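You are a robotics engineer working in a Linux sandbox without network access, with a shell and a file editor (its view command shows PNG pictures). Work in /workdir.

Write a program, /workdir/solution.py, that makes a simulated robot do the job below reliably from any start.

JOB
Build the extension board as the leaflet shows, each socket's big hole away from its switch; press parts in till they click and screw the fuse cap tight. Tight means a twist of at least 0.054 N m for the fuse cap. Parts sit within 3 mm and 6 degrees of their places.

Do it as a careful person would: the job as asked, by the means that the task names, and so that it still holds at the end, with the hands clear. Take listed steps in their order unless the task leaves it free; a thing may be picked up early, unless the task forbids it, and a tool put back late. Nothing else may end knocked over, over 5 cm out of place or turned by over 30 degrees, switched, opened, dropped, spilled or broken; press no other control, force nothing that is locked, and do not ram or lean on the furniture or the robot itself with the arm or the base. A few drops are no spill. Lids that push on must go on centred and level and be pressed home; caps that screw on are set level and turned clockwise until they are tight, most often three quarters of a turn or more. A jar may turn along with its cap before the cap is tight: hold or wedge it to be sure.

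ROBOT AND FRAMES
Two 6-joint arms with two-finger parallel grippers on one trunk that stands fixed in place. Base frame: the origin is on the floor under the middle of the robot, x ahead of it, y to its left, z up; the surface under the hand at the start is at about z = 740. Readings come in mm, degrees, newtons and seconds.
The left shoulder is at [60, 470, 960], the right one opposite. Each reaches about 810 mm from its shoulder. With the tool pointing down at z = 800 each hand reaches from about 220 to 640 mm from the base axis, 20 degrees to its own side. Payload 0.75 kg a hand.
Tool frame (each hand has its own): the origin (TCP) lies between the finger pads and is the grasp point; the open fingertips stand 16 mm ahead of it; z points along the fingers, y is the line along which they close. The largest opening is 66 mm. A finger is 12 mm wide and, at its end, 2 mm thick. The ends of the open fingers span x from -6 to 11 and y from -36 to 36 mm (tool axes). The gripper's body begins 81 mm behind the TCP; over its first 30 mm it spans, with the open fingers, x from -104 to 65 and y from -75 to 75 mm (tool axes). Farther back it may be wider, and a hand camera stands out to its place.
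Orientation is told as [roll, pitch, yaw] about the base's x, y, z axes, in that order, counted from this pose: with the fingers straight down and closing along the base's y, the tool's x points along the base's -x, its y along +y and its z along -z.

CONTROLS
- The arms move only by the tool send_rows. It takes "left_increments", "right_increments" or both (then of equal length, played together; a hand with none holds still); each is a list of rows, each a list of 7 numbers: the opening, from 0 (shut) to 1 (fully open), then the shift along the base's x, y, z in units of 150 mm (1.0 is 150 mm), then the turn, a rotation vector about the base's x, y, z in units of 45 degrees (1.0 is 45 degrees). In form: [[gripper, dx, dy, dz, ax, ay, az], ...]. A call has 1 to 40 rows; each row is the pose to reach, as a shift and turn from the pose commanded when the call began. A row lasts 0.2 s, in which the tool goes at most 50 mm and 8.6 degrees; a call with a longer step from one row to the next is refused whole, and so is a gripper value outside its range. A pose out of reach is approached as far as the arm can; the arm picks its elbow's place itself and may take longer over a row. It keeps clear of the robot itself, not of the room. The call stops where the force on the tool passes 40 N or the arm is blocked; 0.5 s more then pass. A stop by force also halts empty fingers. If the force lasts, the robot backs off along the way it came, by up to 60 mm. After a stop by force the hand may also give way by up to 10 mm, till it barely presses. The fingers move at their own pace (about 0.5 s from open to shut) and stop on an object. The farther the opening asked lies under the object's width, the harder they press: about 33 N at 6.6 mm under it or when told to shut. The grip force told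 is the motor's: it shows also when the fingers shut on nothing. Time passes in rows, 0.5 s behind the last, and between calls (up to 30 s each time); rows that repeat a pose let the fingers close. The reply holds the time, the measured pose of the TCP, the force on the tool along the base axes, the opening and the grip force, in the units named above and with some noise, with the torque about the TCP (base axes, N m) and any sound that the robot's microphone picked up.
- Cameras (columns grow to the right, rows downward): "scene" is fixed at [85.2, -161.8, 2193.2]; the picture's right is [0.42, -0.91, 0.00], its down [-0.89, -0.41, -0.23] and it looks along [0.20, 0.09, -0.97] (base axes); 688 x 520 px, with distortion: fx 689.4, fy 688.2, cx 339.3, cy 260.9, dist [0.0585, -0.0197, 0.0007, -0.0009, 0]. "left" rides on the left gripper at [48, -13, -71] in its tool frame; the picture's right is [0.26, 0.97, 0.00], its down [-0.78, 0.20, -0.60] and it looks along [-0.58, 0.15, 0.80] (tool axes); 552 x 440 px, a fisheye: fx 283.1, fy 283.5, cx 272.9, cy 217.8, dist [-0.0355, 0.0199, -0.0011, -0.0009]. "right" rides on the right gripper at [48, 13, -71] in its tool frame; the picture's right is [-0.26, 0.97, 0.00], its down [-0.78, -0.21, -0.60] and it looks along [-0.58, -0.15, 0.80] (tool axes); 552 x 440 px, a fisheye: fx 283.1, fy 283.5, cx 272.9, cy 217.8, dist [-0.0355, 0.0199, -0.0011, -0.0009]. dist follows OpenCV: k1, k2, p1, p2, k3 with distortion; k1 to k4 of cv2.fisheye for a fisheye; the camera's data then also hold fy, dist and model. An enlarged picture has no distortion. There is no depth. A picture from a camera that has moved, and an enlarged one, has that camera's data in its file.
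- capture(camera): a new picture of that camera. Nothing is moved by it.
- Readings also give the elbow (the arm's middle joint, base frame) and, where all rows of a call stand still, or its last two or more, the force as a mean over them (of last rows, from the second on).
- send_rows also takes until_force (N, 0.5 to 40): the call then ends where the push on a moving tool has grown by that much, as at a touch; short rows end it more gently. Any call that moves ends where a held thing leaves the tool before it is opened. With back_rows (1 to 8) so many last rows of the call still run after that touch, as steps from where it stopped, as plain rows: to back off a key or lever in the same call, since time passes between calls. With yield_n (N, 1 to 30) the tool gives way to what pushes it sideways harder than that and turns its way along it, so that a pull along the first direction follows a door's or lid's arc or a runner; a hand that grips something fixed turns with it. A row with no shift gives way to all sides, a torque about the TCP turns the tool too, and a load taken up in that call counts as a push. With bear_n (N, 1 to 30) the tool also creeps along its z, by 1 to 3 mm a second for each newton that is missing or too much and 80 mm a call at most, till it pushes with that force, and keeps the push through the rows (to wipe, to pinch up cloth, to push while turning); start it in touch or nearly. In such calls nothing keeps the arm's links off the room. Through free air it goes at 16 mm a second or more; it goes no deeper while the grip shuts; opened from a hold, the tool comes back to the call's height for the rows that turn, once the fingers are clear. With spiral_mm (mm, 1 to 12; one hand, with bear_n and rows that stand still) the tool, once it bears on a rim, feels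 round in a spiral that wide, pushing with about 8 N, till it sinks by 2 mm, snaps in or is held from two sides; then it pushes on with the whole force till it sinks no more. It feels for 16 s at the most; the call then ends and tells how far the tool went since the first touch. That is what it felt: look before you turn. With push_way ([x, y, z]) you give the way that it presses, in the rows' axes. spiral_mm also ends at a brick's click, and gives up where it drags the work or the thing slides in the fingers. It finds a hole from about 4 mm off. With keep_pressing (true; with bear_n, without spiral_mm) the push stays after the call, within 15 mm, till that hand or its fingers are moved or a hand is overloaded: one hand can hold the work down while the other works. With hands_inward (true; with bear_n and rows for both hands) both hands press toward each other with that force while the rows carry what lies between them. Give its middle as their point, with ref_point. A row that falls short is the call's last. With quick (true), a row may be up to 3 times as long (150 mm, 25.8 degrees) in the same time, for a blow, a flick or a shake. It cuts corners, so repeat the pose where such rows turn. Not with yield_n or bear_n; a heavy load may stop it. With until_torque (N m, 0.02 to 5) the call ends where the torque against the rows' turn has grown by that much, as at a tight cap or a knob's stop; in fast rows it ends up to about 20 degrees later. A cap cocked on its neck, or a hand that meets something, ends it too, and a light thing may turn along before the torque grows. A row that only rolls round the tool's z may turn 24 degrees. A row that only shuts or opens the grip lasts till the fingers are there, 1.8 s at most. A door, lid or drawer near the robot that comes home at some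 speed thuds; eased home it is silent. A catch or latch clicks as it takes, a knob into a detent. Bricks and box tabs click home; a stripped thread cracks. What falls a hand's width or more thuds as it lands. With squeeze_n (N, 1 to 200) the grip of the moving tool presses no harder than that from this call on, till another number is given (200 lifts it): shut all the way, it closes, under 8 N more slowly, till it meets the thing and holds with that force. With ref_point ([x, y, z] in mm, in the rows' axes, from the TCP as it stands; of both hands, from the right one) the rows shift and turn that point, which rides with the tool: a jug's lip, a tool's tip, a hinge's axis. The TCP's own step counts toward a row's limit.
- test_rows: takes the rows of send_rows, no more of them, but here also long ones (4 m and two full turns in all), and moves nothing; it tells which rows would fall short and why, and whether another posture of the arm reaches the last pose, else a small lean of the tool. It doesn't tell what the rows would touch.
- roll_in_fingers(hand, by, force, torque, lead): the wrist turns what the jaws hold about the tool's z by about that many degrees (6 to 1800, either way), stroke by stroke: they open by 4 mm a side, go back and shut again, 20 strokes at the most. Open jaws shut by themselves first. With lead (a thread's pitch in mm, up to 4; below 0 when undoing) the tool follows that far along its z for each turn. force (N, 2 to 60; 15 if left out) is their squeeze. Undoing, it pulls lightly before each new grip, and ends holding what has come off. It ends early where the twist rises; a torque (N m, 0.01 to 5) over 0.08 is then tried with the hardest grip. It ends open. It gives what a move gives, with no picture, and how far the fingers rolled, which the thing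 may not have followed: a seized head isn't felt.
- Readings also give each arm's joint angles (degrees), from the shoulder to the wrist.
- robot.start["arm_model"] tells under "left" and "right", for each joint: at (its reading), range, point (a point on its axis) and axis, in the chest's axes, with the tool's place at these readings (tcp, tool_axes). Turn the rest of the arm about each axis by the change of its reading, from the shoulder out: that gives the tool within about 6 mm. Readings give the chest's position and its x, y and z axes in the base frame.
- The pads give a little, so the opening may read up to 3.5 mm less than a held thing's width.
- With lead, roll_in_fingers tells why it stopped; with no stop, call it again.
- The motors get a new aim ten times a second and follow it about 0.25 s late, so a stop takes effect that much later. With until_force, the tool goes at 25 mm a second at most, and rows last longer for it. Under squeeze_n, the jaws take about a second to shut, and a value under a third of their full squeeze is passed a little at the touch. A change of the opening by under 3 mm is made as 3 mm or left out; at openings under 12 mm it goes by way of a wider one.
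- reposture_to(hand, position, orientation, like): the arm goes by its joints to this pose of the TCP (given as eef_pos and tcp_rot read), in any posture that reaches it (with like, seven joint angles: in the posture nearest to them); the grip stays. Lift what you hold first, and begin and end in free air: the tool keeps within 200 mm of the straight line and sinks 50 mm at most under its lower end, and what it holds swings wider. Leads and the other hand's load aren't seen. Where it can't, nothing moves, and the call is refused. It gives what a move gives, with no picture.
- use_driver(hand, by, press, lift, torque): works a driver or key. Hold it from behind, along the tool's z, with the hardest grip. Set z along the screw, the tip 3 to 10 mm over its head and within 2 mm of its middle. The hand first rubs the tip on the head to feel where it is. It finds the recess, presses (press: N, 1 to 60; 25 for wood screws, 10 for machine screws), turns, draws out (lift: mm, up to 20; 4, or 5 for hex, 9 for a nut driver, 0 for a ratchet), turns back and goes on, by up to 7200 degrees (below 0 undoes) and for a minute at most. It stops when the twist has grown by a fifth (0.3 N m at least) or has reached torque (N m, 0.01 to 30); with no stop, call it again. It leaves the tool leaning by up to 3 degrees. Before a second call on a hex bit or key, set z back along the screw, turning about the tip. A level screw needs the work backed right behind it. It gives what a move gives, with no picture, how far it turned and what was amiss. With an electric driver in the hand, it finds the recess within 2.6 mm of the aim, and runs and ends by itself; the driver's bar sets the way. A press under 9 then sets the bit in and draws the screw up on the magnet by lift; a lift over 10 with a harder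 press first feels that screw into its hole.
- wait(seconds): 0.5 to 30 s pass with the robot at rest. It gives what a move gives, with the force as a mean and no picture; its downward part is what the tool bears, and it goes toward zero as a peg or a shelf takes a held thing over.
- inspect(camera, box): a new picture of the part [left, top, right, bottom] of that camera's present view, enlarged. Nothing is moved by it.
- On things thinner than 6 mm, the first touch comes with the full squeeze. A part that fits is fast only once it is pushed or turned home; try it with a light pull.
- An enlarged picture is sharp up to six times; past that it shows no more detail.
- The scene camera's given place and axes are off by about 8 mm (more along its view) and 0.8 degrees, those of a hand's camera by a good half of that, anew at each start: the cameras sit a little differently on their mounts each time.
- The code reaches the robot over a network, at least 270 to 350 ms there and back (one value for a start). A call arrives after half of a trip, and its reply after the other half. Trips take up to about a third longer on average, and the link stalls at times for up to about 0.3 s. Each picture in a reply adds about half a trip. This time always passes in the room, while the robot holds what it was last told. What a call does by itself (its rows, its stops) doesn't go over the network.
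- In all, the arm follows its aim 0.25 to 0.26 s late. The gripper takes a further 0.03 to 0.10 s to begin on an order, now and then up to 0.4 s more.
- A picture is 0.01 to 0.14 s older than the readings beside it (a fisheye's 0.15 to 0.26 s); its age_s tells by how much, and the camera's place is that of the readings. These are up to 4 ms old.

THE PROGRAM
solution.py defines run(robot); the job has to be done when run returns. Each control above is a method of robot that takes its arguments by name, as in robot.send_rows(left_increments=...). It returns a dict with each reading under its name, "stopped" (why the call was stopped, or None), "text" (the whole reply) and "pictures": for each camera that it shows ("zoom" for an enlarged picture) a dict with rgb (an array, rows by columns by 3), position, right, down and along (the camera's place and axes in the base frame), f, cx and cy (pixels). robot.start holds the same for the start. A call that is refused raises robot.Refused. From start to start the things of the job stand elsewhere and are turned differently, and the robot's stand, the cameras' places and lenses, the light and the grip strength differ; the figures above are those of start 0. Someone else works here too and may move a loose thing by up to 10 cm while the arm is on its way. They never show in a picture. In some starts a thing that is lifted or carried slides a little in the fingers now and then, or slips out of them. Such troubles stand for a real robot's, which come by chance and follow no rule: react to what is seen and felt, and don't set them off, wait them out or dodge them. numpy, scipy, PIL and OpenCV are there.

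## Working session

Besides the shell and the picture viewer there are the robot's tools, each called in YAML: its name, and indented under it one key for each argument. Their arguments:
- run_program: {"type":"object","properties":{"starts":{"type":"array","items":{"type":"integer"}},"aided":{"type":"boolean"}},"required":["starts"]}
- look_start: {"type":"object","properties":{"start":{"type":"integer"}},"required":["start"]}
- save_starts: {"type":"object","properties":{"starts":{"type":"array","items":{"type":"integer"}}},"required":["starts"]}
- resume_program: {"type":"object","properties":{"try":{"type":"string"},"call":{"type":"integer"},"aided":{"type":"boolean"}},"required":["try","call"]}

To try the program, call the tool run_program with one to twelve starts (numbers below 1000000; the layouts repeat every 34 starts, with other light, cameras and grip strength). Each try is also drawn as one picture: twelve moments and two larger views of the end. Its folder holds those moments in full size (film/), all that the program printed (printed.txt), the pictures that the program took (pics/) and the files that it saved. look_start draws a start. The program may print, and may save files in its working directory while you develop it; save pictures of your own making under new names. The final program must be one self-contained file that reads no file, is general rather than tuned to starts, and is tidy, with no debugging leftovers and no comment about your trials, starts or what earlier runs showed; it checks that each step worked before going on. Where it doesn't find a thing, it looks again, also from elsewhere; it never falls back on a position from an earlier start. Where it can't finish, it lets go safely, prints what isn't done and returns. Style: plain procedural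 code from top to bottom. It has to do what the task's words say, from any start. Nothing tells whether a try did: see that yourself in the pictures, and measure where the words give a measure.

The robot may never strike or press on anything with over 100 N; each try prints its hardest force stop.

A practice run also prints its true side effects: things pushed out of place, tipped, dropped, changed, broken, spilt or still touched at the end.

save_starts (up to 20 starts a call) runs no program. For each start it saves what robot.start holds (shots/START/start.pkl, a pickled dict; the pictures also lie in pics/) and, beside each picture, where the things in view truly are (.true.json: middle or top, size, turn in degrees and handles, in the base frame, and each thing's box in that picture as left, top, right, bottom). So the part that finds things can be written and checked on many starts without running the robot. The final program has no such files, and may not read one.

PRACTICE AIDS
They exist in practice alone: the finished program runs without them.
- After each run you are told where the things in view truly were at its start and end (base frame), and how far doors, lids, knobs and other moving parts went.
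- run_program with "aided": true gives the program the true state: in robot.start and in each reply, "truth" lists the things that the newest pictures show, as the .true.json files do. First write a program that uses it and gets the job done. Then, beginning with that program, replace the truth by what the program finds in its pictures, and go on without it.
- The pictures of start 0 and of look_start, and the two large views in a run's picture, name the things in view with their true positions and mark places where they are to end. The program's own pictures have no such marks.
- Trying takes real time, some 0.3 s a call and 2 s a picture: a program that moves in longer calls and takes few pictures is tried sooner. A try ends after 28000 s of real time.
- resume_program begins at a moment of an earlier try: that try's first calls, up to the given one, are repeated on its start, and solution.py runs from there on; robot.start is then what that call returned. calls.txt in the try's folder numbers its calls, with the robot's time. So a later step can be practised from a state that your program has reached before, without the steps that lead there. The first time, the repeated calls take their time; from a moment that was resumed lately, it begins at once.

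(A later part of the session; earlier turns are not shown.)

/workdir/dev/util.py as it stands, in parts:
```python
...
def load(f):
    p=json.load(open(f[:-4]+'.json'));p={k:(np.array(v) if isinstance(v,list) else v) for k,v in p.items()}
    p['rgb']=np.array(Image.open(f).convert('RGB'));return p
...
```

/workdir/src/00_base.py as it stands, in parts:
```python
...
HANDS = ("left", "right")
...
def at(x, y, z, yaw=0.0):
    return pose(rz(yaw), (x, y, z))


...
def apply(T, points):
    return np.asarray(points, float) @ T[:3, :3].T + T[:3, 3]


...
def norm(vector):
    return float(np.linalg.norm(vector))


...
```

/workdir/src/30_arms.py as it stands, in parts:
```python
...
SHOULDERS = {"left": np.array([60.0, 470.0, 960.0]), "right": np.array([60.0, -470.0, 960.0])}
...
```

```bash
cd /workdir && cat src/45_finding.py dev/vutil.py dev/t3.py dev/e7.py
```

```text
# ---------------------------------------------------------------- finding things on the table

COUNTS = {kind: 4 if kind in ("socket", "switch") else 1 for kind in MODELS if kind != "fuse"}
ROUND = ("holder", "lamp", "fuse", "cap")
# How each kind can rest: (tilt, turn about its own axis before the tilt), the usual way first.
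RESTS = {kind: [(0, 0)] for kind in MODELS} | {kind: [(0, 0), (81.6, 90)] for kind in RAIL_PLACES} | {
    "switch": [(82.9, 0), (0, 0), (81.1, 90), (180, 0)],
    "charger": [(82.9, 0), (0, 0), (81.1, 90), (180, 0)],
    "socket": [(0, 0), (180, 0), (76, 0), (76, 180), (81.1, 90), (81.1, -90)],
    "surge guard": [(0, 0), (90, 0), (90, 90)],
    "holder": [(88, 0), (0, 0)], "lamp": [(90, 0), (0, 0), (180, 0)], "fuse": [(90, 0)], "cap": [(0, 0), (90, 0)]}


def bounds(kind):
    points = MODELS[kind]["points"]
    return points.min(0), points.max(0)


def middle(kind):
    return np.mean(bounds(kind), 0)


def resting(kind, rest):
    """The pose of a part that rests on z = 0, with its middle over the origin."""
    R = ry(rest[0]) @ rz(rest[1])
    lowest = 0 if kind == "frame" else (MODELS[kind]["points"] @ R[2]).min()
    return pose(R, (*-(R @ middle(kind))[:2], -lowest))


def centre_of(thing):
    return apply(thing["pose"], middle(thing["kind"]))


def tint(rgb):
    """How colours differ from the bare table's, in brightness and in hue."""
    return (np.sqrt(rgb / COLOURS["table"]) - 1).astype(np.float32) @ OPPONENT


def largest_patch(mask):
    """The convex outline of the largest patch in a mask."""
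    outlines = cv2.findContours(mask, cv2.RETR_EXTERNAL, cv2.CHAIN_APPROX_SIMPLE)[0]
    return cv2.convexHull(max(outlines, key=cv2.contourArea, default=np.zeros((1, 1, 2), np.int32)))[:, 0]


def table_spot(view, pixel):
    eye = view["pose"][:3, 3]
    return eye[:2] - (pixel - view["centre"])[..., ::-1] * (eye[2] - TABLE) / view["f"]


def add_contrast(view):
    """Takes the light and the table's own colour out of a top view."""
    small = cv2.resize(view["smooth"], None, fx=1 / 6, fy=1 / 6, interpolation=cv2.INTER_AREA) + 1
    covered = cv2.resize(view["covered"] * 1.0, small.shape[1::-1], interpolation=cv2.INTER_AREA) > 0.99
    table = np.median(small[covered], 0)
    for tolerance in (0.3, 0.15, 0.1, 0.07):
        bare = (covered & (np.linalg.norm(tint(small / table * COLOURS["table"]), axis=2) < tolerance))[..., None]
        table = ((cv2.GaussianBlur(small * bare, (0, 0), 8) + 1e-3 * table)
                 / (cv2.GaussianBlur(np.float32(bare), (0, 0), 8)[..., None] + 1e-3))
    top = largest_patch(cv2.erode(np.uint8(bare), np.ones((3, 3))))
    view["on table"] = np.zeros(view["covered"].shape, np.uint8)
    cv2.fillConvexPoly(view["on table"], top * 6 + 3, 1)
    table = cv2.resize(table, view["rgb"].shape[1::-1])
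    view["contrast"] = tint(view["smooth"] / table * COLOURS["table"]) * view["covered"][..., None]
    return view


def template(view, kind, T, border):
    """A part's expected contrast, the pixels that count (it and a border), and their window."""
    pixels = project(view, apply(T, MODELS[kind]["points"]))[0]
    window = (*(pixels.min(0) - border - 1).astype(int), *(pixels.max(0) + border + 2).astype(int))
    _, faces, colours, _, _ = draw(view, [(MODELS[kind], T)], window)
    mask = cv2.dilate(np.float32(faces > 0), cv2.getStructuringElement(cv2.MORPH_ELLIPSE, (2 * border + 1,) * 2))
    return cv2.GaussianBlur(tint(colours)[faces], (0, 0), 0.8), mask, window


def crop(image, window):
    x0, y0, x1, y1 = window
    return cv2.warpAffine(image, np.float32([[1, 0, -x0], [0, 1, -y0]]), (int(x1 - x0), int(y1 - y0)),
                          flags=cv2.INTER_NEAREST)


def likeness(view, kind, T):
    """1 where the view shows just this part in this pose, 0 where it shows bare table."""
    expected, mask, window = template(view, kind, T, 3)
    seen = crop(view["contrast"], window) * mask[..., None]
    return 2 * np.sum(seen * expected) / (np.sum(seen ** 2) + np.sum(expected ** 2))


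def candidates(view, kind, rest):
    """Poses at which templates of a part match the view, the best first."""
    size = np.ptp(bounds(kind), axis=0)
    scale = 4 if size[1] > 100 else 3 if size[0] > 100 else 2
    contrast = cv2.resize(view["contrast"], None, fx=1 / scale, fy=1 / scale, interpolation=cv2.INTER_AREA)
    coarse = {"f": view["f"] / scale, "centre": (view["centre"] + 0.5) / scale - 0.5, "pose": view["pose"]}
    energy = (contrast ** 2).sum(2)
    allowed = cv2.resize(view["on table"], energy.shape[::-1], interpolation=cv2.INTER_NEAREST)
    cell = int(coarse["f"] * min(8 / size[2], 0.5))
    yaws = [0] if kind in ROUND and rest[0] % 180 == 0 else np.arange(0, 360, 6 if size[0] > 100 else 15)
    if kind in (*RAIL_PLACES, "surge guard") and rest[0] == 0:
        yaws = yaws[yaws < 180]
    found = []
    for v in range(0, energy.shape[0], cell):
        for u in range(0, energy.shape[1], cell):
            shape = np.array(energy[v:v + cell, u:u + cell].shape)
            if (energy * allowed)[max(v - 8, 0):v + cell + 8, max(u - 8, 0):u + cell + 8].max() < 0.05:
                continue
            anchor = (u, v) + shape[::-1] // 2
            spot = table_spot(coarse, anchor)
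            scores = []
            for yaw in yaws:
                expected, mask, window = template(coarse, kind, at(*spot, TABLE, yaw) @ resting(kind, rest), 2)
                window = np.r_[window[:2] + (np.array((u, v)) - anchor), window[2:] + ((u, v) + shape[::-1] - 1 - anchor)]
                cross = cv2.matchTemplate(crop(contrast, window), expected, cv2.TM_CCORR)
                power = cv2.matchTemplate(crop(energy, window), mask, cv2.TM_CCORR)
                scores.append(2 * cross / (power + np.sum(expected ** 2)))
            best = np.max(scores, 0) * allowed[v:v + cell, u:u + cell]
            for row, column in np.argwhere((best > 0.35) & (best == cv2.dilate(best, np.ones((9, 9))))):
                spot = table_spot(coarse, np.array([u + column, v + row]))
                yaw = yaws[np.argmax([score[row, column] for score in scores])]
                found.append((best[row, column], at(*spot, TABLE, yaw) @ resting(kind, rest)))
    return [T for _, T in sorted(found, key=lambda match: -match[0])]


def settled(kind, T, eye):
    """The nearest pose in which a part rests on the table, along the line of sight."""
    rest = min((resting(kind, rest) for rest in RESTS[kind]), key=lambda rest: rest_error(kind, rest, T))
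    centre, height = apply(T, middle(kind)), TABLE + apply(rest, middle(kind))[2]
    centre = eye + (centre - eye) * (height - eye[2]) / (centre[2] - eye[2])
    if kind in ROUND:
        yaw = heading(T[:3, 2]) if abs(rest[2, 2]) < 0.5 else 0
    else:
        yaw = heading((T[:3, :3] @ rest[:3, :3].T)[:, 0])
    return at(*centre[:2], TABLE, yaw) @ rest


def rest_error(kind, rest, T):
    return abs(rest[2, 2] - T[2, 2]) if kind in ROUND else norm(rest[2, :3] - T[2, :3])


def cover_up(view, outline):
    """Blanks what is explained already, so that no other part is found in it."""
    hull = cv2.convexHull(np.rint(outline).astype(np.int32))
    cv2.fillConvexPoly(view["contrast"], hull, (0, 0, 0))
    cv2.polylines(view["contrast"], [hull], True, (0, 0, 0), 3)


def silhouette(view, thing):
    return project(view, apply(thing["pose"], MODELS[thing["kind"]]["points"]))[0]


def find_leaflet(view):
    """The ends of the line on which the leaflet stands; None if it is not in view."""
    contrast = view["contrast"]
    white = np.uint8((contrast[..., 0] > 0.2) & (np.linalg.norm(contrast[..., 1:], axis=2) < 0.13))
    white = cv2.morphologyEx(cv2.morphologyEx(white, cv2.MORPH_OPEN, np.ones((3, 3))), cv2.MORPH_CLOSE, np.ones((7, 7)))
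    outline = largest_patch(white)
    if cv2.contourArea(outline) < 15000:
        return None
    cv2.fillConvexPoly(view["on table"], outline, 0)
    corners = table_spot(view, cv2.approxPolyDP(outline, 6, True)[:, 0])
    sides = [np.array(side) for side in zip(corners, np.roll(corners, 1, 0))]
    foot = max(sides, key=lambda side: abs(side[1, 1] - side[0, 1]) * (side[:, 0].mean() < corners[:, 0].mean()))
    return foot[np.argsort(foot[:, 1])]


def find_things(view, wanted, rests=1):
    """Finds up to so many of each kind: the large kinds first, then the small ones by their likeness."""
    found = []
    large = [kind for kind in ("shell", "cover", "frame", "block", *RAIL_PLACES, "socket") if kind in wanted]
    for kinds in [[kind] for kind in large] + [[kind for kind in wanted if kind not in large]]:
        matches = []
        for kind in kinds:
            for rest in RESTS[kind][:rests]:
                tried = []
                for T in candidates(view, kind, rest):
                    if len(tried) < wanted[kind] + 2 and all(norm(T[:3, 3] - other) > 20 for other in tried):
                        tried.append(T[:3, 3])
                        fit = refine(view, MODELS[kind], T, T, spread((5, 5, 2), (1, 1, 8)), reaches=(6, 3, 2))
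                        if fit:
                            matches.append((likeness(view, kind, fit["pose"]), fit["score"], kind, fit["pose"]))
        for before, score, kind, T in sorted(matches, key=lambda match: -match[0] - 0.3 * match[1]):
            if sum(thing["kind"] == kind for thing in found) < wanted[kind] and likeness(view, kind, T) > 0.55:
                found.append({"kind": kind, "pose": settled(kind, T, view["pose"][:3, 3]), "state": "loose",
                              "quality": (before, score)})
                cover_up(view, silhouette(view, found[-1]))
    return found


import json,sys,pickle,time
from PIL import Image
import os,glob
for f in sorted(glob.glob('/workdir/src/[0-9]*.py')):
    exec(compile(open(f).read(),f,'exec'))
np.set_printoptions(precision=2,suppress=True,linewidth=200)
def mkpic(p):
    rgb=p['rgb']
    return {'rgb':rgb,'f':p['f'],'centre':np.array([p['cx'],p['cy']])-0.5,'smooth':cv2.GaussianBlur(rgb.astype(np.float32),(0,0),1.0),
      'pose':pose(Rotation.from_matrix(np.array([p['right'],p['down'],p['along']]).T).as_matrix(),p['position'])}
def loadpic(f):
    p=json.load(open(f[:-4]+'.json'));p['rgb']=np.array(Image.open(f).convert('RGB'));return mkpic(p)
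def overlay(pic,fits,gamma=.7):
    im=(255*(pic['rgb']/255.)**gamma).astype(np.uint8)
    for r in fits:
        if r is None: continue
        px=project(pic,apply(r['pose'],r['edges']['points']))[0]
        for (u,v),m in zip(px,r['matched']):
            cv2.circle(im,(int(round(u)),int(round(v))),1,(0,255,0) if m>.5 else (255,0,255),-1)
    return im
def wire(pic,things,gamma=.7,im=None,col=(255,255,0)):
    if im is None: im=(255*(pic['rgb']/255.)**gamma).astype(np.uint8)
    h,w=im.shape[:2]
    n,f,c,o,s=draw(pic,things,(0,0,w,h));s=s[f]
    e=np.zeros((h,w),bool);e[:,:-1]|=s[:,1:]!=s[:,:-1];e[:-1]|=s[1:]!=s[:-1]
    im[e]=col;return im
def rectify(pic,T,z,ra,rb,s,grid=10,gamma=.7):
    A,B=np.meshgrid(np.arange(ra[0],ra[1],1/s),np.arange(rb[1],rb[0],-1/s))
    uv=project(pic,apply(T,np.stack([A,B,np.full(A.shape,z)],-1)))[0].astype(np.float32)
    im=cv2.remap(pic['rgb'],uv[...,0],uv[...,1],cv2.INTER_CUBIC)
    im=(255*(im/255.)**gamma).astype(np.uint8)
    if grid:
        ov=im.copy()
        for x in range(int(np.ceil(ra[0]/grid))*grid,ra[1],grid):
            cv2.line(ov,(int((x-ra[0])*s),0),(int((x-ra[0])*s),9999),(0,255,255),1);cv2.putText(im,str(x),(int((x-ra[0])*s),10),0,.3,(255,255,0))
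        for y in range(int(np.ceil(rb[0]/grid))*grid,rb[1],grid):
            cv2.line(ov,(0,int((rb[1]-y)*s)),(9999,int((rb[1]-y)*s)),(0,255,255),1);cv2.putText(im,str(y),(0,int((rb[1]-y)*s)),0,.3,(255,255,0))
        im=cv2.addWeighted(im,.75,ov,.25,0)
    return im
def grid(ims,cols,out,scale=1):
    h=max(i.shape[0] for i in ims);w=max(i.shape[1] for i in ims);rows=(len(ims)+cols-1)//cols
    M=np.zeros((h*rows,w*cols,3),np.uint8)
    for j,i in enumerate(ims): M[j//cols*h:j//cols*h+i.shape[0],j%cols*w:j%cols*w+i.shape[1]]=i
    if scale!=1: M=cv2.resize(M,None,fx=scale,fy=scale,interpolation=cv2.INTER_AREA)
    Image.fromarray(M).save(out)
exec(open('dev/vutil.py').read())
NAMES={'board shell':'shell','grid frame':'frame','socket module':'socket','switch module':'switch','charging module':'charger','pilot lamp':'lamp','fuse holder':'holder'}
ims=[]
for d in sys.argv[1:]:
    tiles=pickle.load(open(d+'/tiles.pkl','rb'));n=int(d.split('start')[1])%34
    t0=time.time();v=add_contrast(top_view(tiles,WORK_LOW,WORK_HIGH,1));c=v['contrast'].copy()
    L=find_leaflet(v);F=find_things(v,COUNTS);print(L.ravel().round(),norm(L[0]-L[1]))
    print(d,'%.0fs'%(time.time()-t0),len(F),' '.join('%s:%d/%d'%(t['kind'][:4],t['quality'][0]*100,t['quality'][1]*100) for t in F))
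    truth=json.load(open(glob.glob(f'shots/{n}/pics/*scene*.true.json')[0]))['things']
    A=at(*truth[0]['centre'][:2],TABLE,truth[0]['yaw'])@inv(F[0]['pose']);E=[]
    for t in truth[1:]:
        k=NAMES.get(t['name'],t['name']);ds=[norm((apply(A,centre_of(f))-t['centre'])[:2]) for f in F if f['kind']==k]
        if k!='cartridge fuse': E.append(min(ds,default=99))
    print('   err',np.round(E).astype(int))
    ims.append(wire(v,[(MODELS[t['kind']],t['pose']) for t in F],1))
    pickle.dump(F,open(d+'/found.pkl','wb'))
grid(ims,2,'v/a%s.png'%sys.argv[1][-1],.6)
import pickle
def run(robot):
    world={'robot':robot,'arms':{h:new_arm(robot.start,h) for h in HANDS},'levelling':np.eye(4)}
    take_readings(world,robot.start)
    for h,s in (('left',1),('right',-1)):
        r=reposture(world,world['arms'][h],backward(h,pose(rz(-s*97)@DOWN,(30,s*235,1010))));print(r['stopped'],r['time_s'],r[h+'_eef_pos'])
    tiles=scene_tiles(world)
    pickle.dump([{k:v for k,v in t.items() if k!='smooth'} for t in tiles],open('tiles.pkl','wb'))
    rec=[];rng=np.random.default_rng(int(abs(robot.start['left_eef_pos'][0]*10)))
    for h,s in (('left',1),('right',-1)):
        arm=world['arms'][h]
        reposture(world,arm,backward(h,pose(DOWN,(330,s*470,1010))))
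        n=0
        while n<3:
            b=-s*rng.uniform(-10,60);r=rng.uniform(220,700)
            T=pose(rz(b+rng.uniform(-90,90))@ry(rng.uniform(-45,0))@rz(rng.uniform(-120,120))@DOWN,(60+r*np.cos(b*DEG),s*470+r*np.sin(b*DEG),900))
            q=joints_for(arm,T)
            if q is None or T[0,3]>560 or T[0,3]<280: continue
            n+=1
            d=rng.choice([-1,1],6)
            for sg in (1,-1):
                play(world,arm,[q-sg*d*k for k in (3.5,3.5,3.5,2.8,2.1,1.5,1,.6,.3,0)])
                rec.append((h,q,sg*d,arm['joints'].copy(),arm['force']))
        reposture(world,arm,backward(h,pose(DOWN,(330,s*560,1010))))
    pickle.dump(rec,open('rec.pkl','wb'))
```

```bash
cd /workdir && cat dev/a3.py dev/a1.py dev/a2.py dev/e4.py; cat runs/007_start0/calls.txt | head -40; cat runs/007_start0/printed.txt | head -30
```

```text
exec(open('dev/a2.py').read().split("if __name__")[0])
HE=pickle.load(open('dev/handeye.pkl','rb'))
def fit(T,RR,mode):
    # unknowns: shell(6) + per hand 36
    n=6+2*36
    def res(x):
        out=[];S=nudged(T,x[:6])
        for r in RR:
            y=x[6:42] if r['h']=='left' else x[42:]
            dq=y[6:12].copy()
            if 'g' in mode: dq=dq+y[12:18]*r['g']
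            if 'b' in mode: dq=dq+y[18:24]*np.sign(r['qc']-r['q'])
            if 's' in mode: dq=dq+y[24:30]*(r['q']-np.array([0,20,90,0,50,0]))/100
            F=K.fk(r['h'],r['q']+dq)
            if 'p' in mode:
                F=shifted(F,y[30:33]);F=pose(rot([y[33],y[34],0]),K.SH[r['h']])@pose(np.eye(3),-K.SH[r['h']])@F
            cam=F@nudged(r['X'],y[:6])
            out.append(twist_to(S,cam@inv(r['cam'])@r['seen']))
        return np.array(out)
    ph=np.r_[4,4,4,.5,.5,.5,2,2,2,4,4,4,np.ones(6)*.3,np.ones(6)*.3,np.ones(6),3,3,3,.3,.3,1]
    pr=1/np.r_[.5,.5,.3,.05,.05,.4,ph,ph]
    x=np.zeros(n);W=[np.linalg.cholesky(np.linalg.inv(r['cov']*4+spread(.4,.08))).T for r in RR]
    J=None
    for it in range(8):
        e=res(x)
        if it in(0,2): J=np.stack([(res(x+np.eye(n)[k]*1e-3)-e)/1e-3 for k in range(n)],-1)
        H=np.diag(pr**2);g=-pr**2*x;ch=[]
        for Wi,ei,Ji in zip(W,e,J):
            c=np.sum((Wi@ei)**2);w=1/(1+c/20) if it>1 else 1;ch.append(c)
            H=H+w*(Wi@Ji).T@(Wi@Ji);g=g-w*(Wi@Ji).T@(Wi@ei)
        x=x+np.linalg.solve(H,g)
    return x,res(x),np.array(ch)
for f,(T,rows) in D.items():
    for r in rows:
        h=r['h'];r['q']=K.ik(h,r['read']);r['qc']=K.ik(h,r['cmd']);r['X']=inv(r['read'])@r['cam'];r['g']=grav(h,r['q'])
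    print(f)
    for mode in ('','g','b','gb','gbsp'):
        x,e,ch=fit(T,rows,mode)
        print('  %5s'%mode,'mad',np.median(np.abs(e),0)*1.48,'chi',np.median(ch).round(1),'shell',x[:6])
        if mode in('gb',):
            for h,y in (('left',x[6:42]),('right',x[42:])):
                X=[r for r in rows if r['h']==h][0]['X']
                print('      cam',y[:6],'fing',twist_to(X,inv(HE[f,h])@X),'dq',y[6:12]);print('       g',y[12:18],'b',y[18:24])
print(np.array([r['g'] for r in rows]).mean(0),np.array([r['g'] for r in rows]).std(0))
exec(open('dev/bundle.py').read())
out={}
for f in sorted(glob.glob('runs/007*/rec.pkl')):
    rec=pickle.load(open(f,'rb'));log=pickle.load(open(f.replace('rec','log'),'rb'))
    S=rec[0][6];T=at(*S['centre'][:2],740,S['yaw'])
    rows=[]
    for name,h,Tr,Tc,p,g,_ in rec:
        if name!='shell': continue
        pic=mkpic(p)
        fit=locate(pic,MODELS['shell'],T,hand_cov(pic,T,8,3))
        if not fit: continue
        fit=refine(pic,MODELS['shell'],fit['pose'],fit['pose'],spread(20,5),reaches=(3,2))
        L=[l for l in log if l[0]==h and np.allclose(l[1][-1],Tc)][0]
        rows.append(dict(h=h,read=Tr,cmd=Tc,cam=pic['pose'],seen=fit['pose'],cov=fit['covariance'],score=fit['score'],r=L[2],path=L[1]))
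    out[f]=(T,rows)
    print(f,np.round([r['score'] for r in rows],1))
pickle.dump(out,open('dev/a1.pkl','wb'))
exec(open('dev/bundle.py').read())
import importlib.util
sp=importlib.util.spec_from_file_location('k','dev/kin0.py');K=importlib.util.module_from_spec(sp);sp.loader.exec_module(K)
from scipy.optimize import least_squares
D=pickle.load(open('dev/a1.pkl','rb'))
def chain(h,q):
    axes=[];pts=[];R=np.eye(3);p=K.SH[h].copy()
    for i,(ax,off) in enumerate(((2,(0,0,0)),(1,(59.55,0,300)),(1,(0,0,300)),(2,(0,0,0)),(1,(0,0,0)),(2,(0,0,199.8)))):
        axes.append(R[:,ax]);pts.append(p.copy());R=R@rot(np.eye(3)[ax]*q[i]);p=p+R@off
    return np.array(axes),np.array(pts),pose(R,p)
def grav(h,q):
    a,p,T=chain(h,q)
    ms=[(1.5,(p[1]+p[2])/2,2),(1.2,(p[2]+p[3])/2,3),(.6,p[3],4),(.9,apply(T,(0,0,-120)),6)]
    return np.array([sum(m*9.81*np.dot(np.cross(c-p[i],-UP),a[i])/1000 for m,c,n in ms if n>i) for i in range(6)])
if __name__=='__main__':
  for f,(T,rows) in D.items():
    for h in HANDS:
        R=[r for r in rows if r['h']==h]
        # raw error of the tool
        E=np.array([twist_to(r['read'],T@inv(r['seen'])@r['read']) for r in R])
        print(f[8:16],h,'raw mean',E.mean(0),'sd',E.std(0))
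        for r in R:
            r['q']=K.ik(h,r['read']);r['qc']=K.ik(h,r['cmd']);r['X']=inv(r['read'])@r['cam'];r['g']=grav(h,r['q'])
        def res(x,mode):
            out=[]
            S=nudged(T,x[:6])
            for r in R:
                dq=x[12:18].copy()
                if mode>=1: dq=dq+x[18:24]*r['g']
                if mode>=2: dq=dq+x[24:30]*np.sign(r['qc']-r['q'])
                if mode>=3: dq=dq+x[30:36]*(r['q']-np.array([0,20,90,0,50,0]))/100
                cam=K.fk(h,r['q']+dq)@nudged(r['X'],x[6:12])
                out.append(twist_to(r['read'],cam@inv(r['X']))-twist_to(r['read'],S@inv(r['seen'])@r['read']))
            return np.array(out)
        for mode in range(4):
            pr=np.r_[1/np.array([.5,.5,.3,.05,.05,.4]),1/np.array([4,4,4,.5,.5,.5]),np.ones(6)/3,np.ones(18)/1]
            s=least_squares(lambda x:np.r_[(res(x,mode)/[.7,.7,.7,.2,.2,.2]).ravel(),x*pr],np.zeros(36),loss='soft_l1',max_nfev=8)
            x=s.x
            print('  ',mode,'rms',res(x,mode).std(0),'cam',x[6:12],'dq',x[12:18],*([x[18:24]] if mode==1 else [x[24:30]] if mode==2 else [x[30:]] if mode==3 else []))
import pickle,time
def run(robot):
    A=Arm(robot);rec=[];rng=np.random.default_rng(1)
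    S=[t for t in robot.start['truth'] if t['name']=='board shell'][0];C=np.array(S['centre'])
    def snap(name,h,box):
        r=robot.inspect(camera=h,box=box)
        rec.append((name,h,read_pose(A.r,h),A.cmd[h],r['pictures']['zoom'],A.r[h+'_opening'],S))
    for h,s in (('left',1),('right',-1)):
        A.joint(h,down(330,s*560,1000,s*20))
    for h,s in (('left',1),('right',-1)):
        for g in (1,.7,.4,.15,0):
            A.g[h]=g;A.line(h,A.cmd[h],hold=5)
            snap('finger',h,[110,60,440,330])
        A.g[h]=1
        n=0
        while n<24:
            d=C-SH[h];yaw0=np.degrees(np.arctan2(d[1],d[0]))
            R=Rz(yaw0+rng.uniform(-50,50))@Ry(rng.uniform(-40,0))@Rz(rng.uniform(-100,100))@R0
            P=C+[rng.uniform(-20,20),rng.uniform(-110,110),0]
            T=pose(R,P-R@[0,0,rng.uniform(90,150)])
            q=ik(h,T)
            if q is None or q[4]<20 or q[2]<25 or abs(q[5])>165 or abs(q[3])>100 or q[1]>66 or T[2,3]<850: continue
            n+=1
            A.joint(h,T,hold=3)
            snap('shell',h,[130,0,420,240])
        A.joint(h,down(330,s*560,1000,s*20))
    r=scene_zoom(robot,C,200)
    rec.append(('scene',None,None,None,r['pictures']['zoom'],0,S))
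    pickle.dump(rec,open('rec.pkl','wb'))
    pickle.dump(A.log,open('log.pkl','wb'))
1 3.5 s send_rows
2 6.9 s send_rows
3 8.9 s send_rows
4 9.2 s inspect
5 11.5 s send_rows
6 11.8 s inspect
7 14.1 s send_rows
8 14.4 s inspect
9 16.7 s send_rows
10 17.0 s inspect
11 19.1 s send_rows
12 19.4 s inspect
13 24.1 s send_rows
14 24.4 s inspect
15 26.9 s send_rows
16 27.2 s inspect
17 30.7 s send_rows
18 31.0 s inspect
19 36.2 s send_rows
20 36.4 s inspect
21 39.4 s send_rows
22 39.6 s inspect
23 42.6 s send_rows
24 42.9 s inspect
25 45.6 s send_rows
26 45.9 s inspect
27 48.0 s send_rows
28 48.3 s inspect
29 51.8 s send_rows
30 52.1 s inspect
31 55.6 s send_rows
32 55.9 s inspect
33 61.7 s send_rows
34 61.9 s inspect
35 66.1 s send_rows
36 66.3 s inspect
37 68.7 s send_rows
38 69.0 s inspect
39 72.5 s send_rows
40 72.8 s inspect
```

View /workdir/start0/pics/000_scene.png

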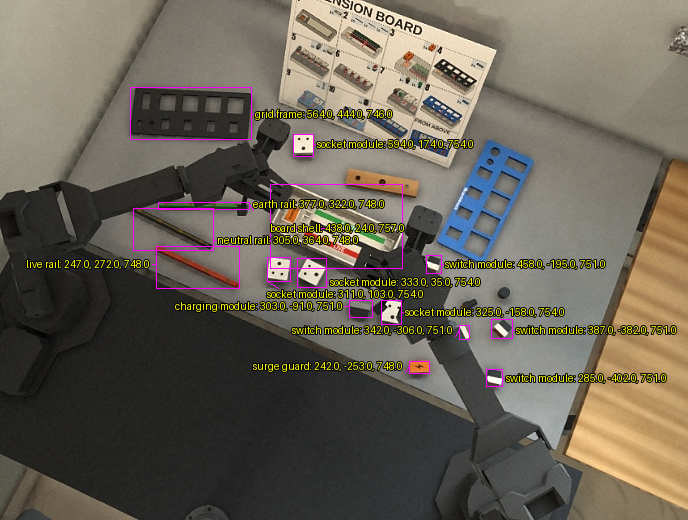

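```bash
cd /workdir && python3 -c "
import json,glob
for f in glob.glob('shots/0/pics/*scene*.true.json'):
    d=json.load(open(f));print(d.keys())
    for t in d['things']: print(t)
"; ls v | head -50
```

```text
dict_keys(['time_s', 'things'])
{'name': 'board shell', 'centre': [438.0, 24.0, 757.0], 'size': [268.0, 112.0, 34.0], 'yaw': -91.0, 'tilt': 0, 'foot_top_z': [740.0, 774.0], 'box': [270, 184, 402, 268]}
{'name': 'earth rail', 'centre': [377.0, 322.0, 748.0], 'size': [200.0, 12.0, 16.0], 'yaw': -67.0, 'tilt': 0, 'foot_top_z': [740.0, 756.0], 'box': [158, 202, 249, 209]}
{'name': 'neutral rail', 'centre': [305.0, 364.0, 748.0], 'size': [200.0, 12.0, 16.0], 'yaw': 87.0, 'tilt': 0, 'foot_top_z': [740.0, 756.0], 'box': [133, 208, 213, 250]}
{'name': 'live rail', 'centre': [247.0, 272.0, 748.0], 'size': [200.0, 12.0, 16.0], 'yaw': 89.0, 'tilt': 0, 'foot_top_z': [740.0, 756.0], 'box': [156, 246, 239, 288]}
{'name': 'surge guard', 'centre': [242.0, -253.0, 748.0], 'size': [24.0, 40.0, 16.0], 'yaw': 26.0, 'tilt': 0, 'foot_top_z': [740.0, 756.0], 'box': [409, 361, 429, 373]}
{'name': 'grid frame', 'centre': [564.0, 444.0, 746.0], 'size': [268.0, 112.0, 11.0], 'yaw': -69.0, 'tilt': 0, 'foot_top_z': [740.0, 751.0], 'box': [130, 87, 251, 139]}
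{'name': 'socket module', 'centre': [594.0, 174.0, 754.0], 'size': [44.0, 45.0, 28.0], 'yaw': 115.0, 'tilt': 0, 'foot_top_z': [740.0, 768.0], 'box': [293, 134, 313, 156]}
{'name': 'switch module', 'centre': [458.0, -195.0, 751.0], 'size': [22.0, 30.0, 28.0], 'yaw': 3.0, 'tilt': 82, 'foot_top_z': [738.0, 763.0], 'box': [426, 255, 441, 273]}
{'name': 'socket module', 'centre': [311.0, 103.0, 754.0], 'size': [44.0, 45.0, 28.0], 'yaw': -75.0, 'tilt': 0, 'foot_top_z': [740.0, 768.0], 'box': [267, 257, 290, 281]}
{'name': 'switch module', 'centre': [285.0, -402.0, 751.0], 'size': [22.0, 30.0, 28.0], 'yaw': 12.0, 'tilt': 82, 'foot_top_z': [738.0, 763.0], 'box': [486, 369, 502, 386]}
{'name': 'socket module', 'centre': [333.0, 35.0, 754.0], 'size': [44.0, 45.0, 28.0], 'yaw': 176.0, 'tilt': 0, 'foot_top_z': [740.0, 768.0], 'box': [297, 258, 326, 287]}
{'name': 'switch module', 'centre': [342.0, -306.0, 751.0], 'size': [22.0, 30.0, 28.0], 'yaw': 134.0, 'tilt': 82, 'foot_top_z': [738.0, 763.0], 'box': [459, 325, 469, 339]}
{'name': 'socket module', 'centre': [325.0, -158.0, 754.0], 'size': [44.0, 45.0, 28.0], 'yaw': 103.0, 'tilt': 0, 'foot_top_z': [740.0, 768.0], 'box': [381, 300, 401, 324]}
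{'name': 'switch module', 'centre': [387.0, -382.0, 751.0], 'size': [22.0, 30.0, 28.0], 'yaw': -23.0, 'tilt': 82, 'foot_top_z': [738.0, 763.0], 'box': [491, 319, 512, 338]}
{'name': 'charging module', 'centre': [303.0, -91.0, 751.0], 'size': [22.0, 45.0, 28.0], 'yaw': -168.0, 'tilt': 82, 'foot_top_z': [738.0, 763.0], 'box': [349, 300, 372, 317]}
{'name': 'pilot lamp', 'centre': [556.0, 267.0, 747.0], 'size': [14.0, 14.0, 30.0], 'yaw': 33.0, 'tilt': 90, 'foot_top_z': [740.0, 754.0]}
a.png
a0.png
a7.png
b.png
c.png
m0.png
m12.png
m18.png
m24.png
m30.png
m6.png
s0.png
```

```bash
cd /workdir && ls runs/003_start0/pics runs/004_start0/pics runs/005_start0/pics | grep png | tr '\n' ' '; cat dev/e1.py; cat dev/e2.py; cat mont.py
```

```text
000_left.png 000_right.png 000_scene.png 001_zoom.png 002_zoom.png 003_zoom.png 004_zoom.png 005_zoom.png 006_zoom.png 007_zoom.png 008_left.png 000_left.png 000_right.png 000_scene.png 000_left.png 000_right.png 000_scene.png 005_zoom.png 008_zoom.png 010_zoom.png 011_right.png 014_zoom.png 015_zoom.png 016_right.png 018_right.png 019_zoom.png 020_zoom.png 023_right.png 024_zoom.png 026_zoom.png 027_zoom.png 028_zoom.png 029_zoom.png 030_zoom.png 032_zoom.png 033_zoom.png 034_zoom.png 035_zoom.png 036_zoom.png 037_zoom.png 038_zoom.png import pickle,time
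def run(robot):
    A=Arm(robot);rng=np.random.default_rng(0)
    t=time.time()
    for h,T0 in (('right',down(380,-150,900,30)),('left',down(400,150,880,-20,-30))):
        A.line(h,T0)
        for ax in range(3):
            for d in [1,2,3,4,6,8,10,14,12,10,8,6,4,2,0]:
                T=T0.copy();T[ax,3]+=d;A.line(h,T)
        A.r=robot.wait(seconds=3);A.log.append((h,[A.cmd[h]],{k:v for k,v in A.r.items() if k not in('pictures','truth')},{}))
        for k in range(25):
            T=pose(rot(rng.normal(size=3)*8*D)@T0[:3,:3],T0[:3,3]+rng.normal(size=3)*[30,30,20])
            A.line(h,T)
        A.line(h,down(300,330 if h=='left' else -330,1000))
    print(time.time()-t,len(A.log))
    pickle.dump(A.log,open('log.pkl','wb'))
import pickle,time
def run(robot):
    A=Arm(robot)
    A.joint('left',down(250,560,1050,60))
    h='right'
    # tool horizontal, pointing to +y, its y axis up
    T=pose(np.array([[1,0,0],[0,0,1],[0,-1,0.]]),(330,60,1050))
    T=pose(Rz(-25)@T[:3,:3],T[:3,3])
    q=ik(h,T);print(q)
    T=fk(h,[62,0,100,0,-10.5,90]);print(T)
    A.joint(h,fk(h,[62,0,90,0,30,60]))
    A.send(h,[fk(h,[62,0,90+k,0,30-k*2.9,60+3*k]) for k in range(1,11)]+[fk(h,[62,0,100,0,1,90])]*3)
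    T=read_pose(A.r,h)
    r=scene_zoom(robot,T[:3,3]-T[:3,2]*90,260)
    A.g[h]=0;A.line(h,A.cmd[h],hold=3)
    r=scene_zoom(robot,T[:3,3]-T[:3,2]*60,140)
    A.send(h,[fk(h,[62,0,100,0,1,90-k*7.5]) for k in range(1,13)]+[fk(h,[62,0,100,0,1,0])]*3)
    r=scene_zoom(robot,T[:3,3]-T[:3,2]*60,140)
    robot.capture(camera=h)
    A.g[h]=1;A.line(h,A.cmd[h],hold=3)
    r=scene_zoom(robot,T[:3,3]-T[:3,2]*90,260)
    r=scene_zoom(robot,T[:3,3]-T[:3,2]*40,140)
    robot.capture(camera=h)
    A.joint(h,down(387,-382,800,0))
    robot.capture(camera=h)
    robot.inspect(camera=h,box=[150,60,430,280])
    robot.inspect(camera=h,box=[230,120,340,210])
    A.joint(h,down(400,-40,850,40))
    robot.capture(camera=h)
    r=robot.inspect(camera=h,box=[60,0,500,300])
    print({k:v for k,v in r['pictures']['zoom'].items() if k!='rgb'},r['text'])
    A.joint(h,down(200,-560,1050,-60))
    for P in [(438,90,750),(438,-40,750),(564,500,745),(564,390,745),(620,-250,745),(520,-280,745),(340,340,750),(320,60,750),(300,-170,750),(350,-350,750),(570,220,750),(590,-20,750)]:
        r=scene_zoom(robot,P,112)
        print(P,[t['name'] for t in r.get('truth',[])])
    pickle.dump(A.log,open('log.pkl','wb'))
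import sys
from PIL import Image, ImageDraw
def mont(files,out,cols=2,scale=1.0,label=True):
    ims=[Image.open(f).convert('RGB') for f in files]
    ims=[i.resize((int(i.width*scale),int(i.height*scale)),Image.LANCZOS) if scale!=1 else i for i in ims]
    w=max(i.width for i in ims);h=max(i.height for i in ims)
    rows=(len(ims)+cols-1)//cols
    M=Image.new('RGB',(w*cols,h*rows))
    for j,im in enumerate(ims):
        if label: ImageDraw.Draw(im).text((3,3),files[j].split('/')[-1],fill=(255,255,0))
        M.paste(im,((j%cols)*w,(j//cols)*h))
    M.save(out)
if __name__=='__main__':
    mont(sys.argv[4:],sys.argv[1],int(sys.argv[2]),float(sys.argv[3]))
```

```bash
cd /workdir && python3 mont.py v/a.png 2 0.9 runs/003_start0/pics/00[1-4]_zoom.png
```

```text
(no output)
```

View /workdir/v/a.png

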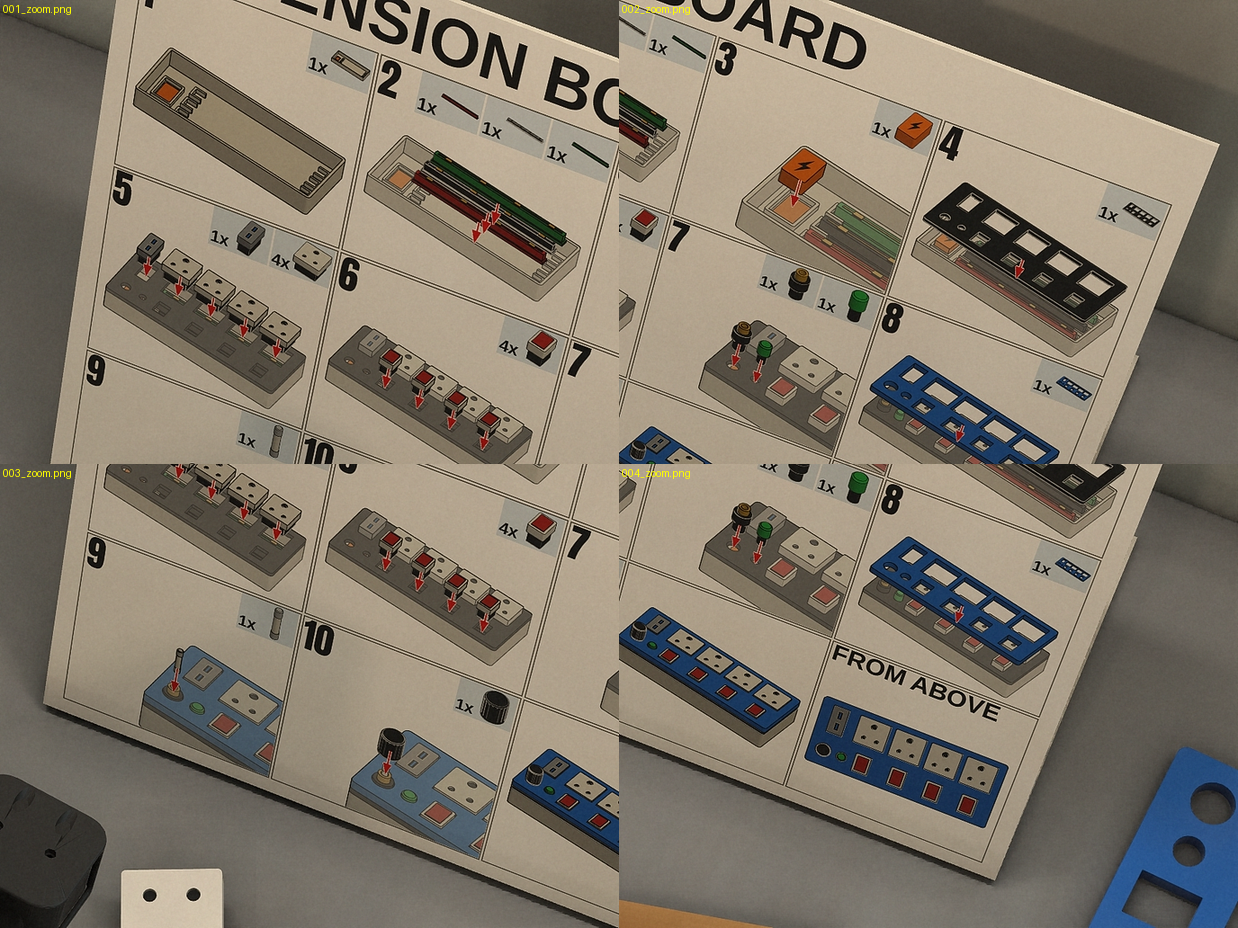

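```bash
cd /workdir && cat > dev/r1.py <<'EOF'
exec(open('dev/vutil.py').read())
names=set()
for n in range(34):
    T={}
    for f in glob.glob(f'shots/{n}/pics/*.true.json'):
        for t in json.load(open(f))['things']: T[t['name'],tuple(t['centre'])]=t;names.add(t['name'])
    S=[t for t in T.values() if t['name']=='board shell'][0];B=at(*S['centre'][:2],740,S['yaw'])
    d=lambda p:[int(norm((apply(B,p)-SHOULDERS[h])[:2])) for h in HANDS]
    print(n,S['centre'][:2],S['yaw'],'holder',d((-113,-30,0)),'mid',d((-4,-7,0)),'end',d((100,24,0)),d((100,-30,0)),'minx',min(t['centre'][0] for t in T.values()),len(T))
print(names)
EOF
python3 dev/r1.py; python3 - <<'EOF'
import pickle
s=pickle.load(open('/workdir/shots/0/start.pkl','rb'));print(s.keys());print(s['text'][:1500])
EOF
```

```text
0 [438.0, 24.0] -91.0 holder [482, 701] mid [577, 621] end [677, 561] [646, 524] minx 242.0 16
1 [385.0, 230.0] -90.0 holder [321, 864] mid [396, 772] end [487, 694] [450, 668] minx 234.0 16
2 [435.0, 130.0] -90.0 holder [412, 792] mid [498, 707] end [593, 639] [559, 607] minx 248.0 16
3 [485.0, 180.0] -90.0 holder [432, 859] mid [506, 776] end [594, 710] [555, 677] minx 300.0 16
4 [431.0, 94.0] -88.0 holder [428, 755] mid [520, 674] end [620, 612] [588, 577] minx 251.0 16
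5 [485.0, 180.0] -90.0 holder [432, 859] mid [506, 776] end [594, 710] [555, 677] minx 288.0 16
6 [484.0, 135.0] -93.0 holder [456, 823] mid [532, 738] end [621, 670] [582, 638] minx 286.0 16
7 [435.0, 30.0] -90.0 holder [475, 703] mid [570, 624] end [671, 564] [640, 528] minx 238.0 16
8 [449.0, 159.0] 87.0 holder [592, 659] mid [506, 739] end [425, 818] [474, 841] minx 248.0 16
9 [414.0, 37.0] 78.0 holder [657, 530] mid [567, 617] end [482, 703] [529, 722] minx 245.0 16
10 [494.0, 226.0] -88.0 holder [421, 901] mid [489, 819] end [575, 754] [533, 721] minx 290.0 16
11 [444.0, 120.0] -89.0 holder [424, 785] mid [511, 703] end [608, 639] [574, 605] minx 237.0 16
12 [396.0, 15.0] -88.0 holder [457, 668] mid [558, 589] end [662, 530] [636, 493] minx 221.0 16
13 [445.0, 57.0] -91.0 holder [465, 733] mid [556, 651] end [655, 589] [622, 554] minx 243.0 16
14 [446.0, 128.0] -89.0 holder [421, 793] mid [507, 711] end [603, 646] [569, 612] minx 242.0 16
15 [441.0, 254.0] -88.0 holder [362, 905] mid [429, 818] end [515, 746] [475, 716] minx 258.0 16
16 [487.0, 171.0] -90.0 holder [438, 852] mid [513, 769] end [602, 704] [562, 671] minx 302.0 16
17 [503.0, 178.0] -90.0 holder [450, 865] mid [522, 784] end [609, 719] [569, 686] minx 286.0 16
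18 [435.0, 130.0] -90.0 holder [412, 792] mid [498, 707] end [593, 639] [559, 607] minx 253.0 16
19 [438.0, 19.0] -91.0 holder [486, 696] mid [580, 617] end [681, 557] [650, 521] minx 243.0 16
20 [444.0, 45.0] -95.0 holder [477, 727] mid [564, 642] end [660, 574] [625, 542] minx 256.0 16
21 [444.0, 163.0] -88.0 holder [400, 823] mid [483, 739] end [578, 674] [542, 640] minx 240.0 16
22 [439.0, 207.0] -90.0 holder [379, 863] mid [453, 775] end [542, 703] [503, 674] minx 245.0 16
23 [420.0, 108.0] -92.0 holder [415, 768] mid [502, 680] end [599, 610] [564, 579] minx 246.0 16
24 [461.0, 238.0] 88.0 holder [549, 731] mid [471, 813] end [402, 893] [454, 916] minx 280.0 16
25 [435.0, 180.0] -90.0 holder [387, 837] mid [466, 750] end [557, 679] [520, 649] minx 241.0 16
26 [438.0, 185.0] -88.0 holder [385, 840] mid [465, 755] end [558, 688] [522, 656] minx 240.0 16
27 [439.0, 92.0] -87.0 holder [434, 755] mid [527, 676] end [627, 617] [596, 581] minx 250.0 16
28 [444.0, 40.0] 90.0 holder [682, 573] mid [584, 639] end [488, 708] [529, 737] minx 249.0 16
29 [490.0, 97.0] -91.0 holder [478, 790] mid [561, 710] end [654, 649] [617, 614] minx 304.0 16
30 [439.0, 66.0] -89.0 holder [453, 735] mid [546, 655] end [646, 595] [614, 559] minx 246.0 16
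31 [435.0, 180.0] -90.0 holder [387, 837] mid [466, 750] end [557, 679] [520, 649] minx 262.0 16
32 [435.0, 30.0] -90.0 holder [475, 703] mid [570, 624] end [671, 564] [640, 528] minx 242.0 16
33 [451.0, 16.0] -90.0 holder [496, 699] mid [591, 622] end [692, 566] [661, 528] minx 255.0 16
{'earth rail', 'charging module', 'socket module', 'pilot lamp', 'board shell', 'neutral rail', 'switch module', 'grid frame', 'live rail', 'surge guard', 'cartridge fuse'}
dict_keys(['stopped', 'text', 'time_s', 'left_eef_pos', 'left_tcp_rot', 'left_wrist_force', 'left_moment', 'left_opening', 'left_gripper_force', 'left_joint angles', 'left_elbow', 'right_eef_pos', 'right_tcp_rot', 'right_wrist_force', 'right_moment', 'right_opening', 'right_gripper_force', 'right_joint angles', 'right_elbow', 'chest position', 'chest axes', 'pictures', 'arm_model'])
time_s: 0.0
left_eef_pos: [383.5, 163.7, 987.0]
left_tcp_rot: [0.7, 0.7, -0.2]
left_wrist_force: [0.0, -0.6, 0.2]
left_moment: [0.03, 0.03, 0.02]
left_opening: 66.1
left_gripper_force: 0.0
left_joint angles: [43.4, 18.5, 0.0, 79.0, 0.0, 83.6, 43.2]
left_elbow: [170.0, 366.1, 1226.1]
right_eef_pos: [314.5, -160.0, 1080.1]
right_tcp_rot: [-0.8, 0.5, 0.2]
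right_wrist_force: [-0.9, -0.4, 0.0]
right_moment: [0.0, 0.02, -0.02]
right_opening: 66.1
right_gripper_force: 0.0
right_joint angles: [50.6, 9.1, 0.0, 74.6, 0.0, 97.3, 50.4]
right_elbow: [126.9, -388.0, 1246.8]
chest position: [0.1, 0.0, 960.0]
chest axes: [[1.0, -0.0002, 0.0], [0.0002, 1.0, 0.0], [0.0, 0.0, 1.0]]
```

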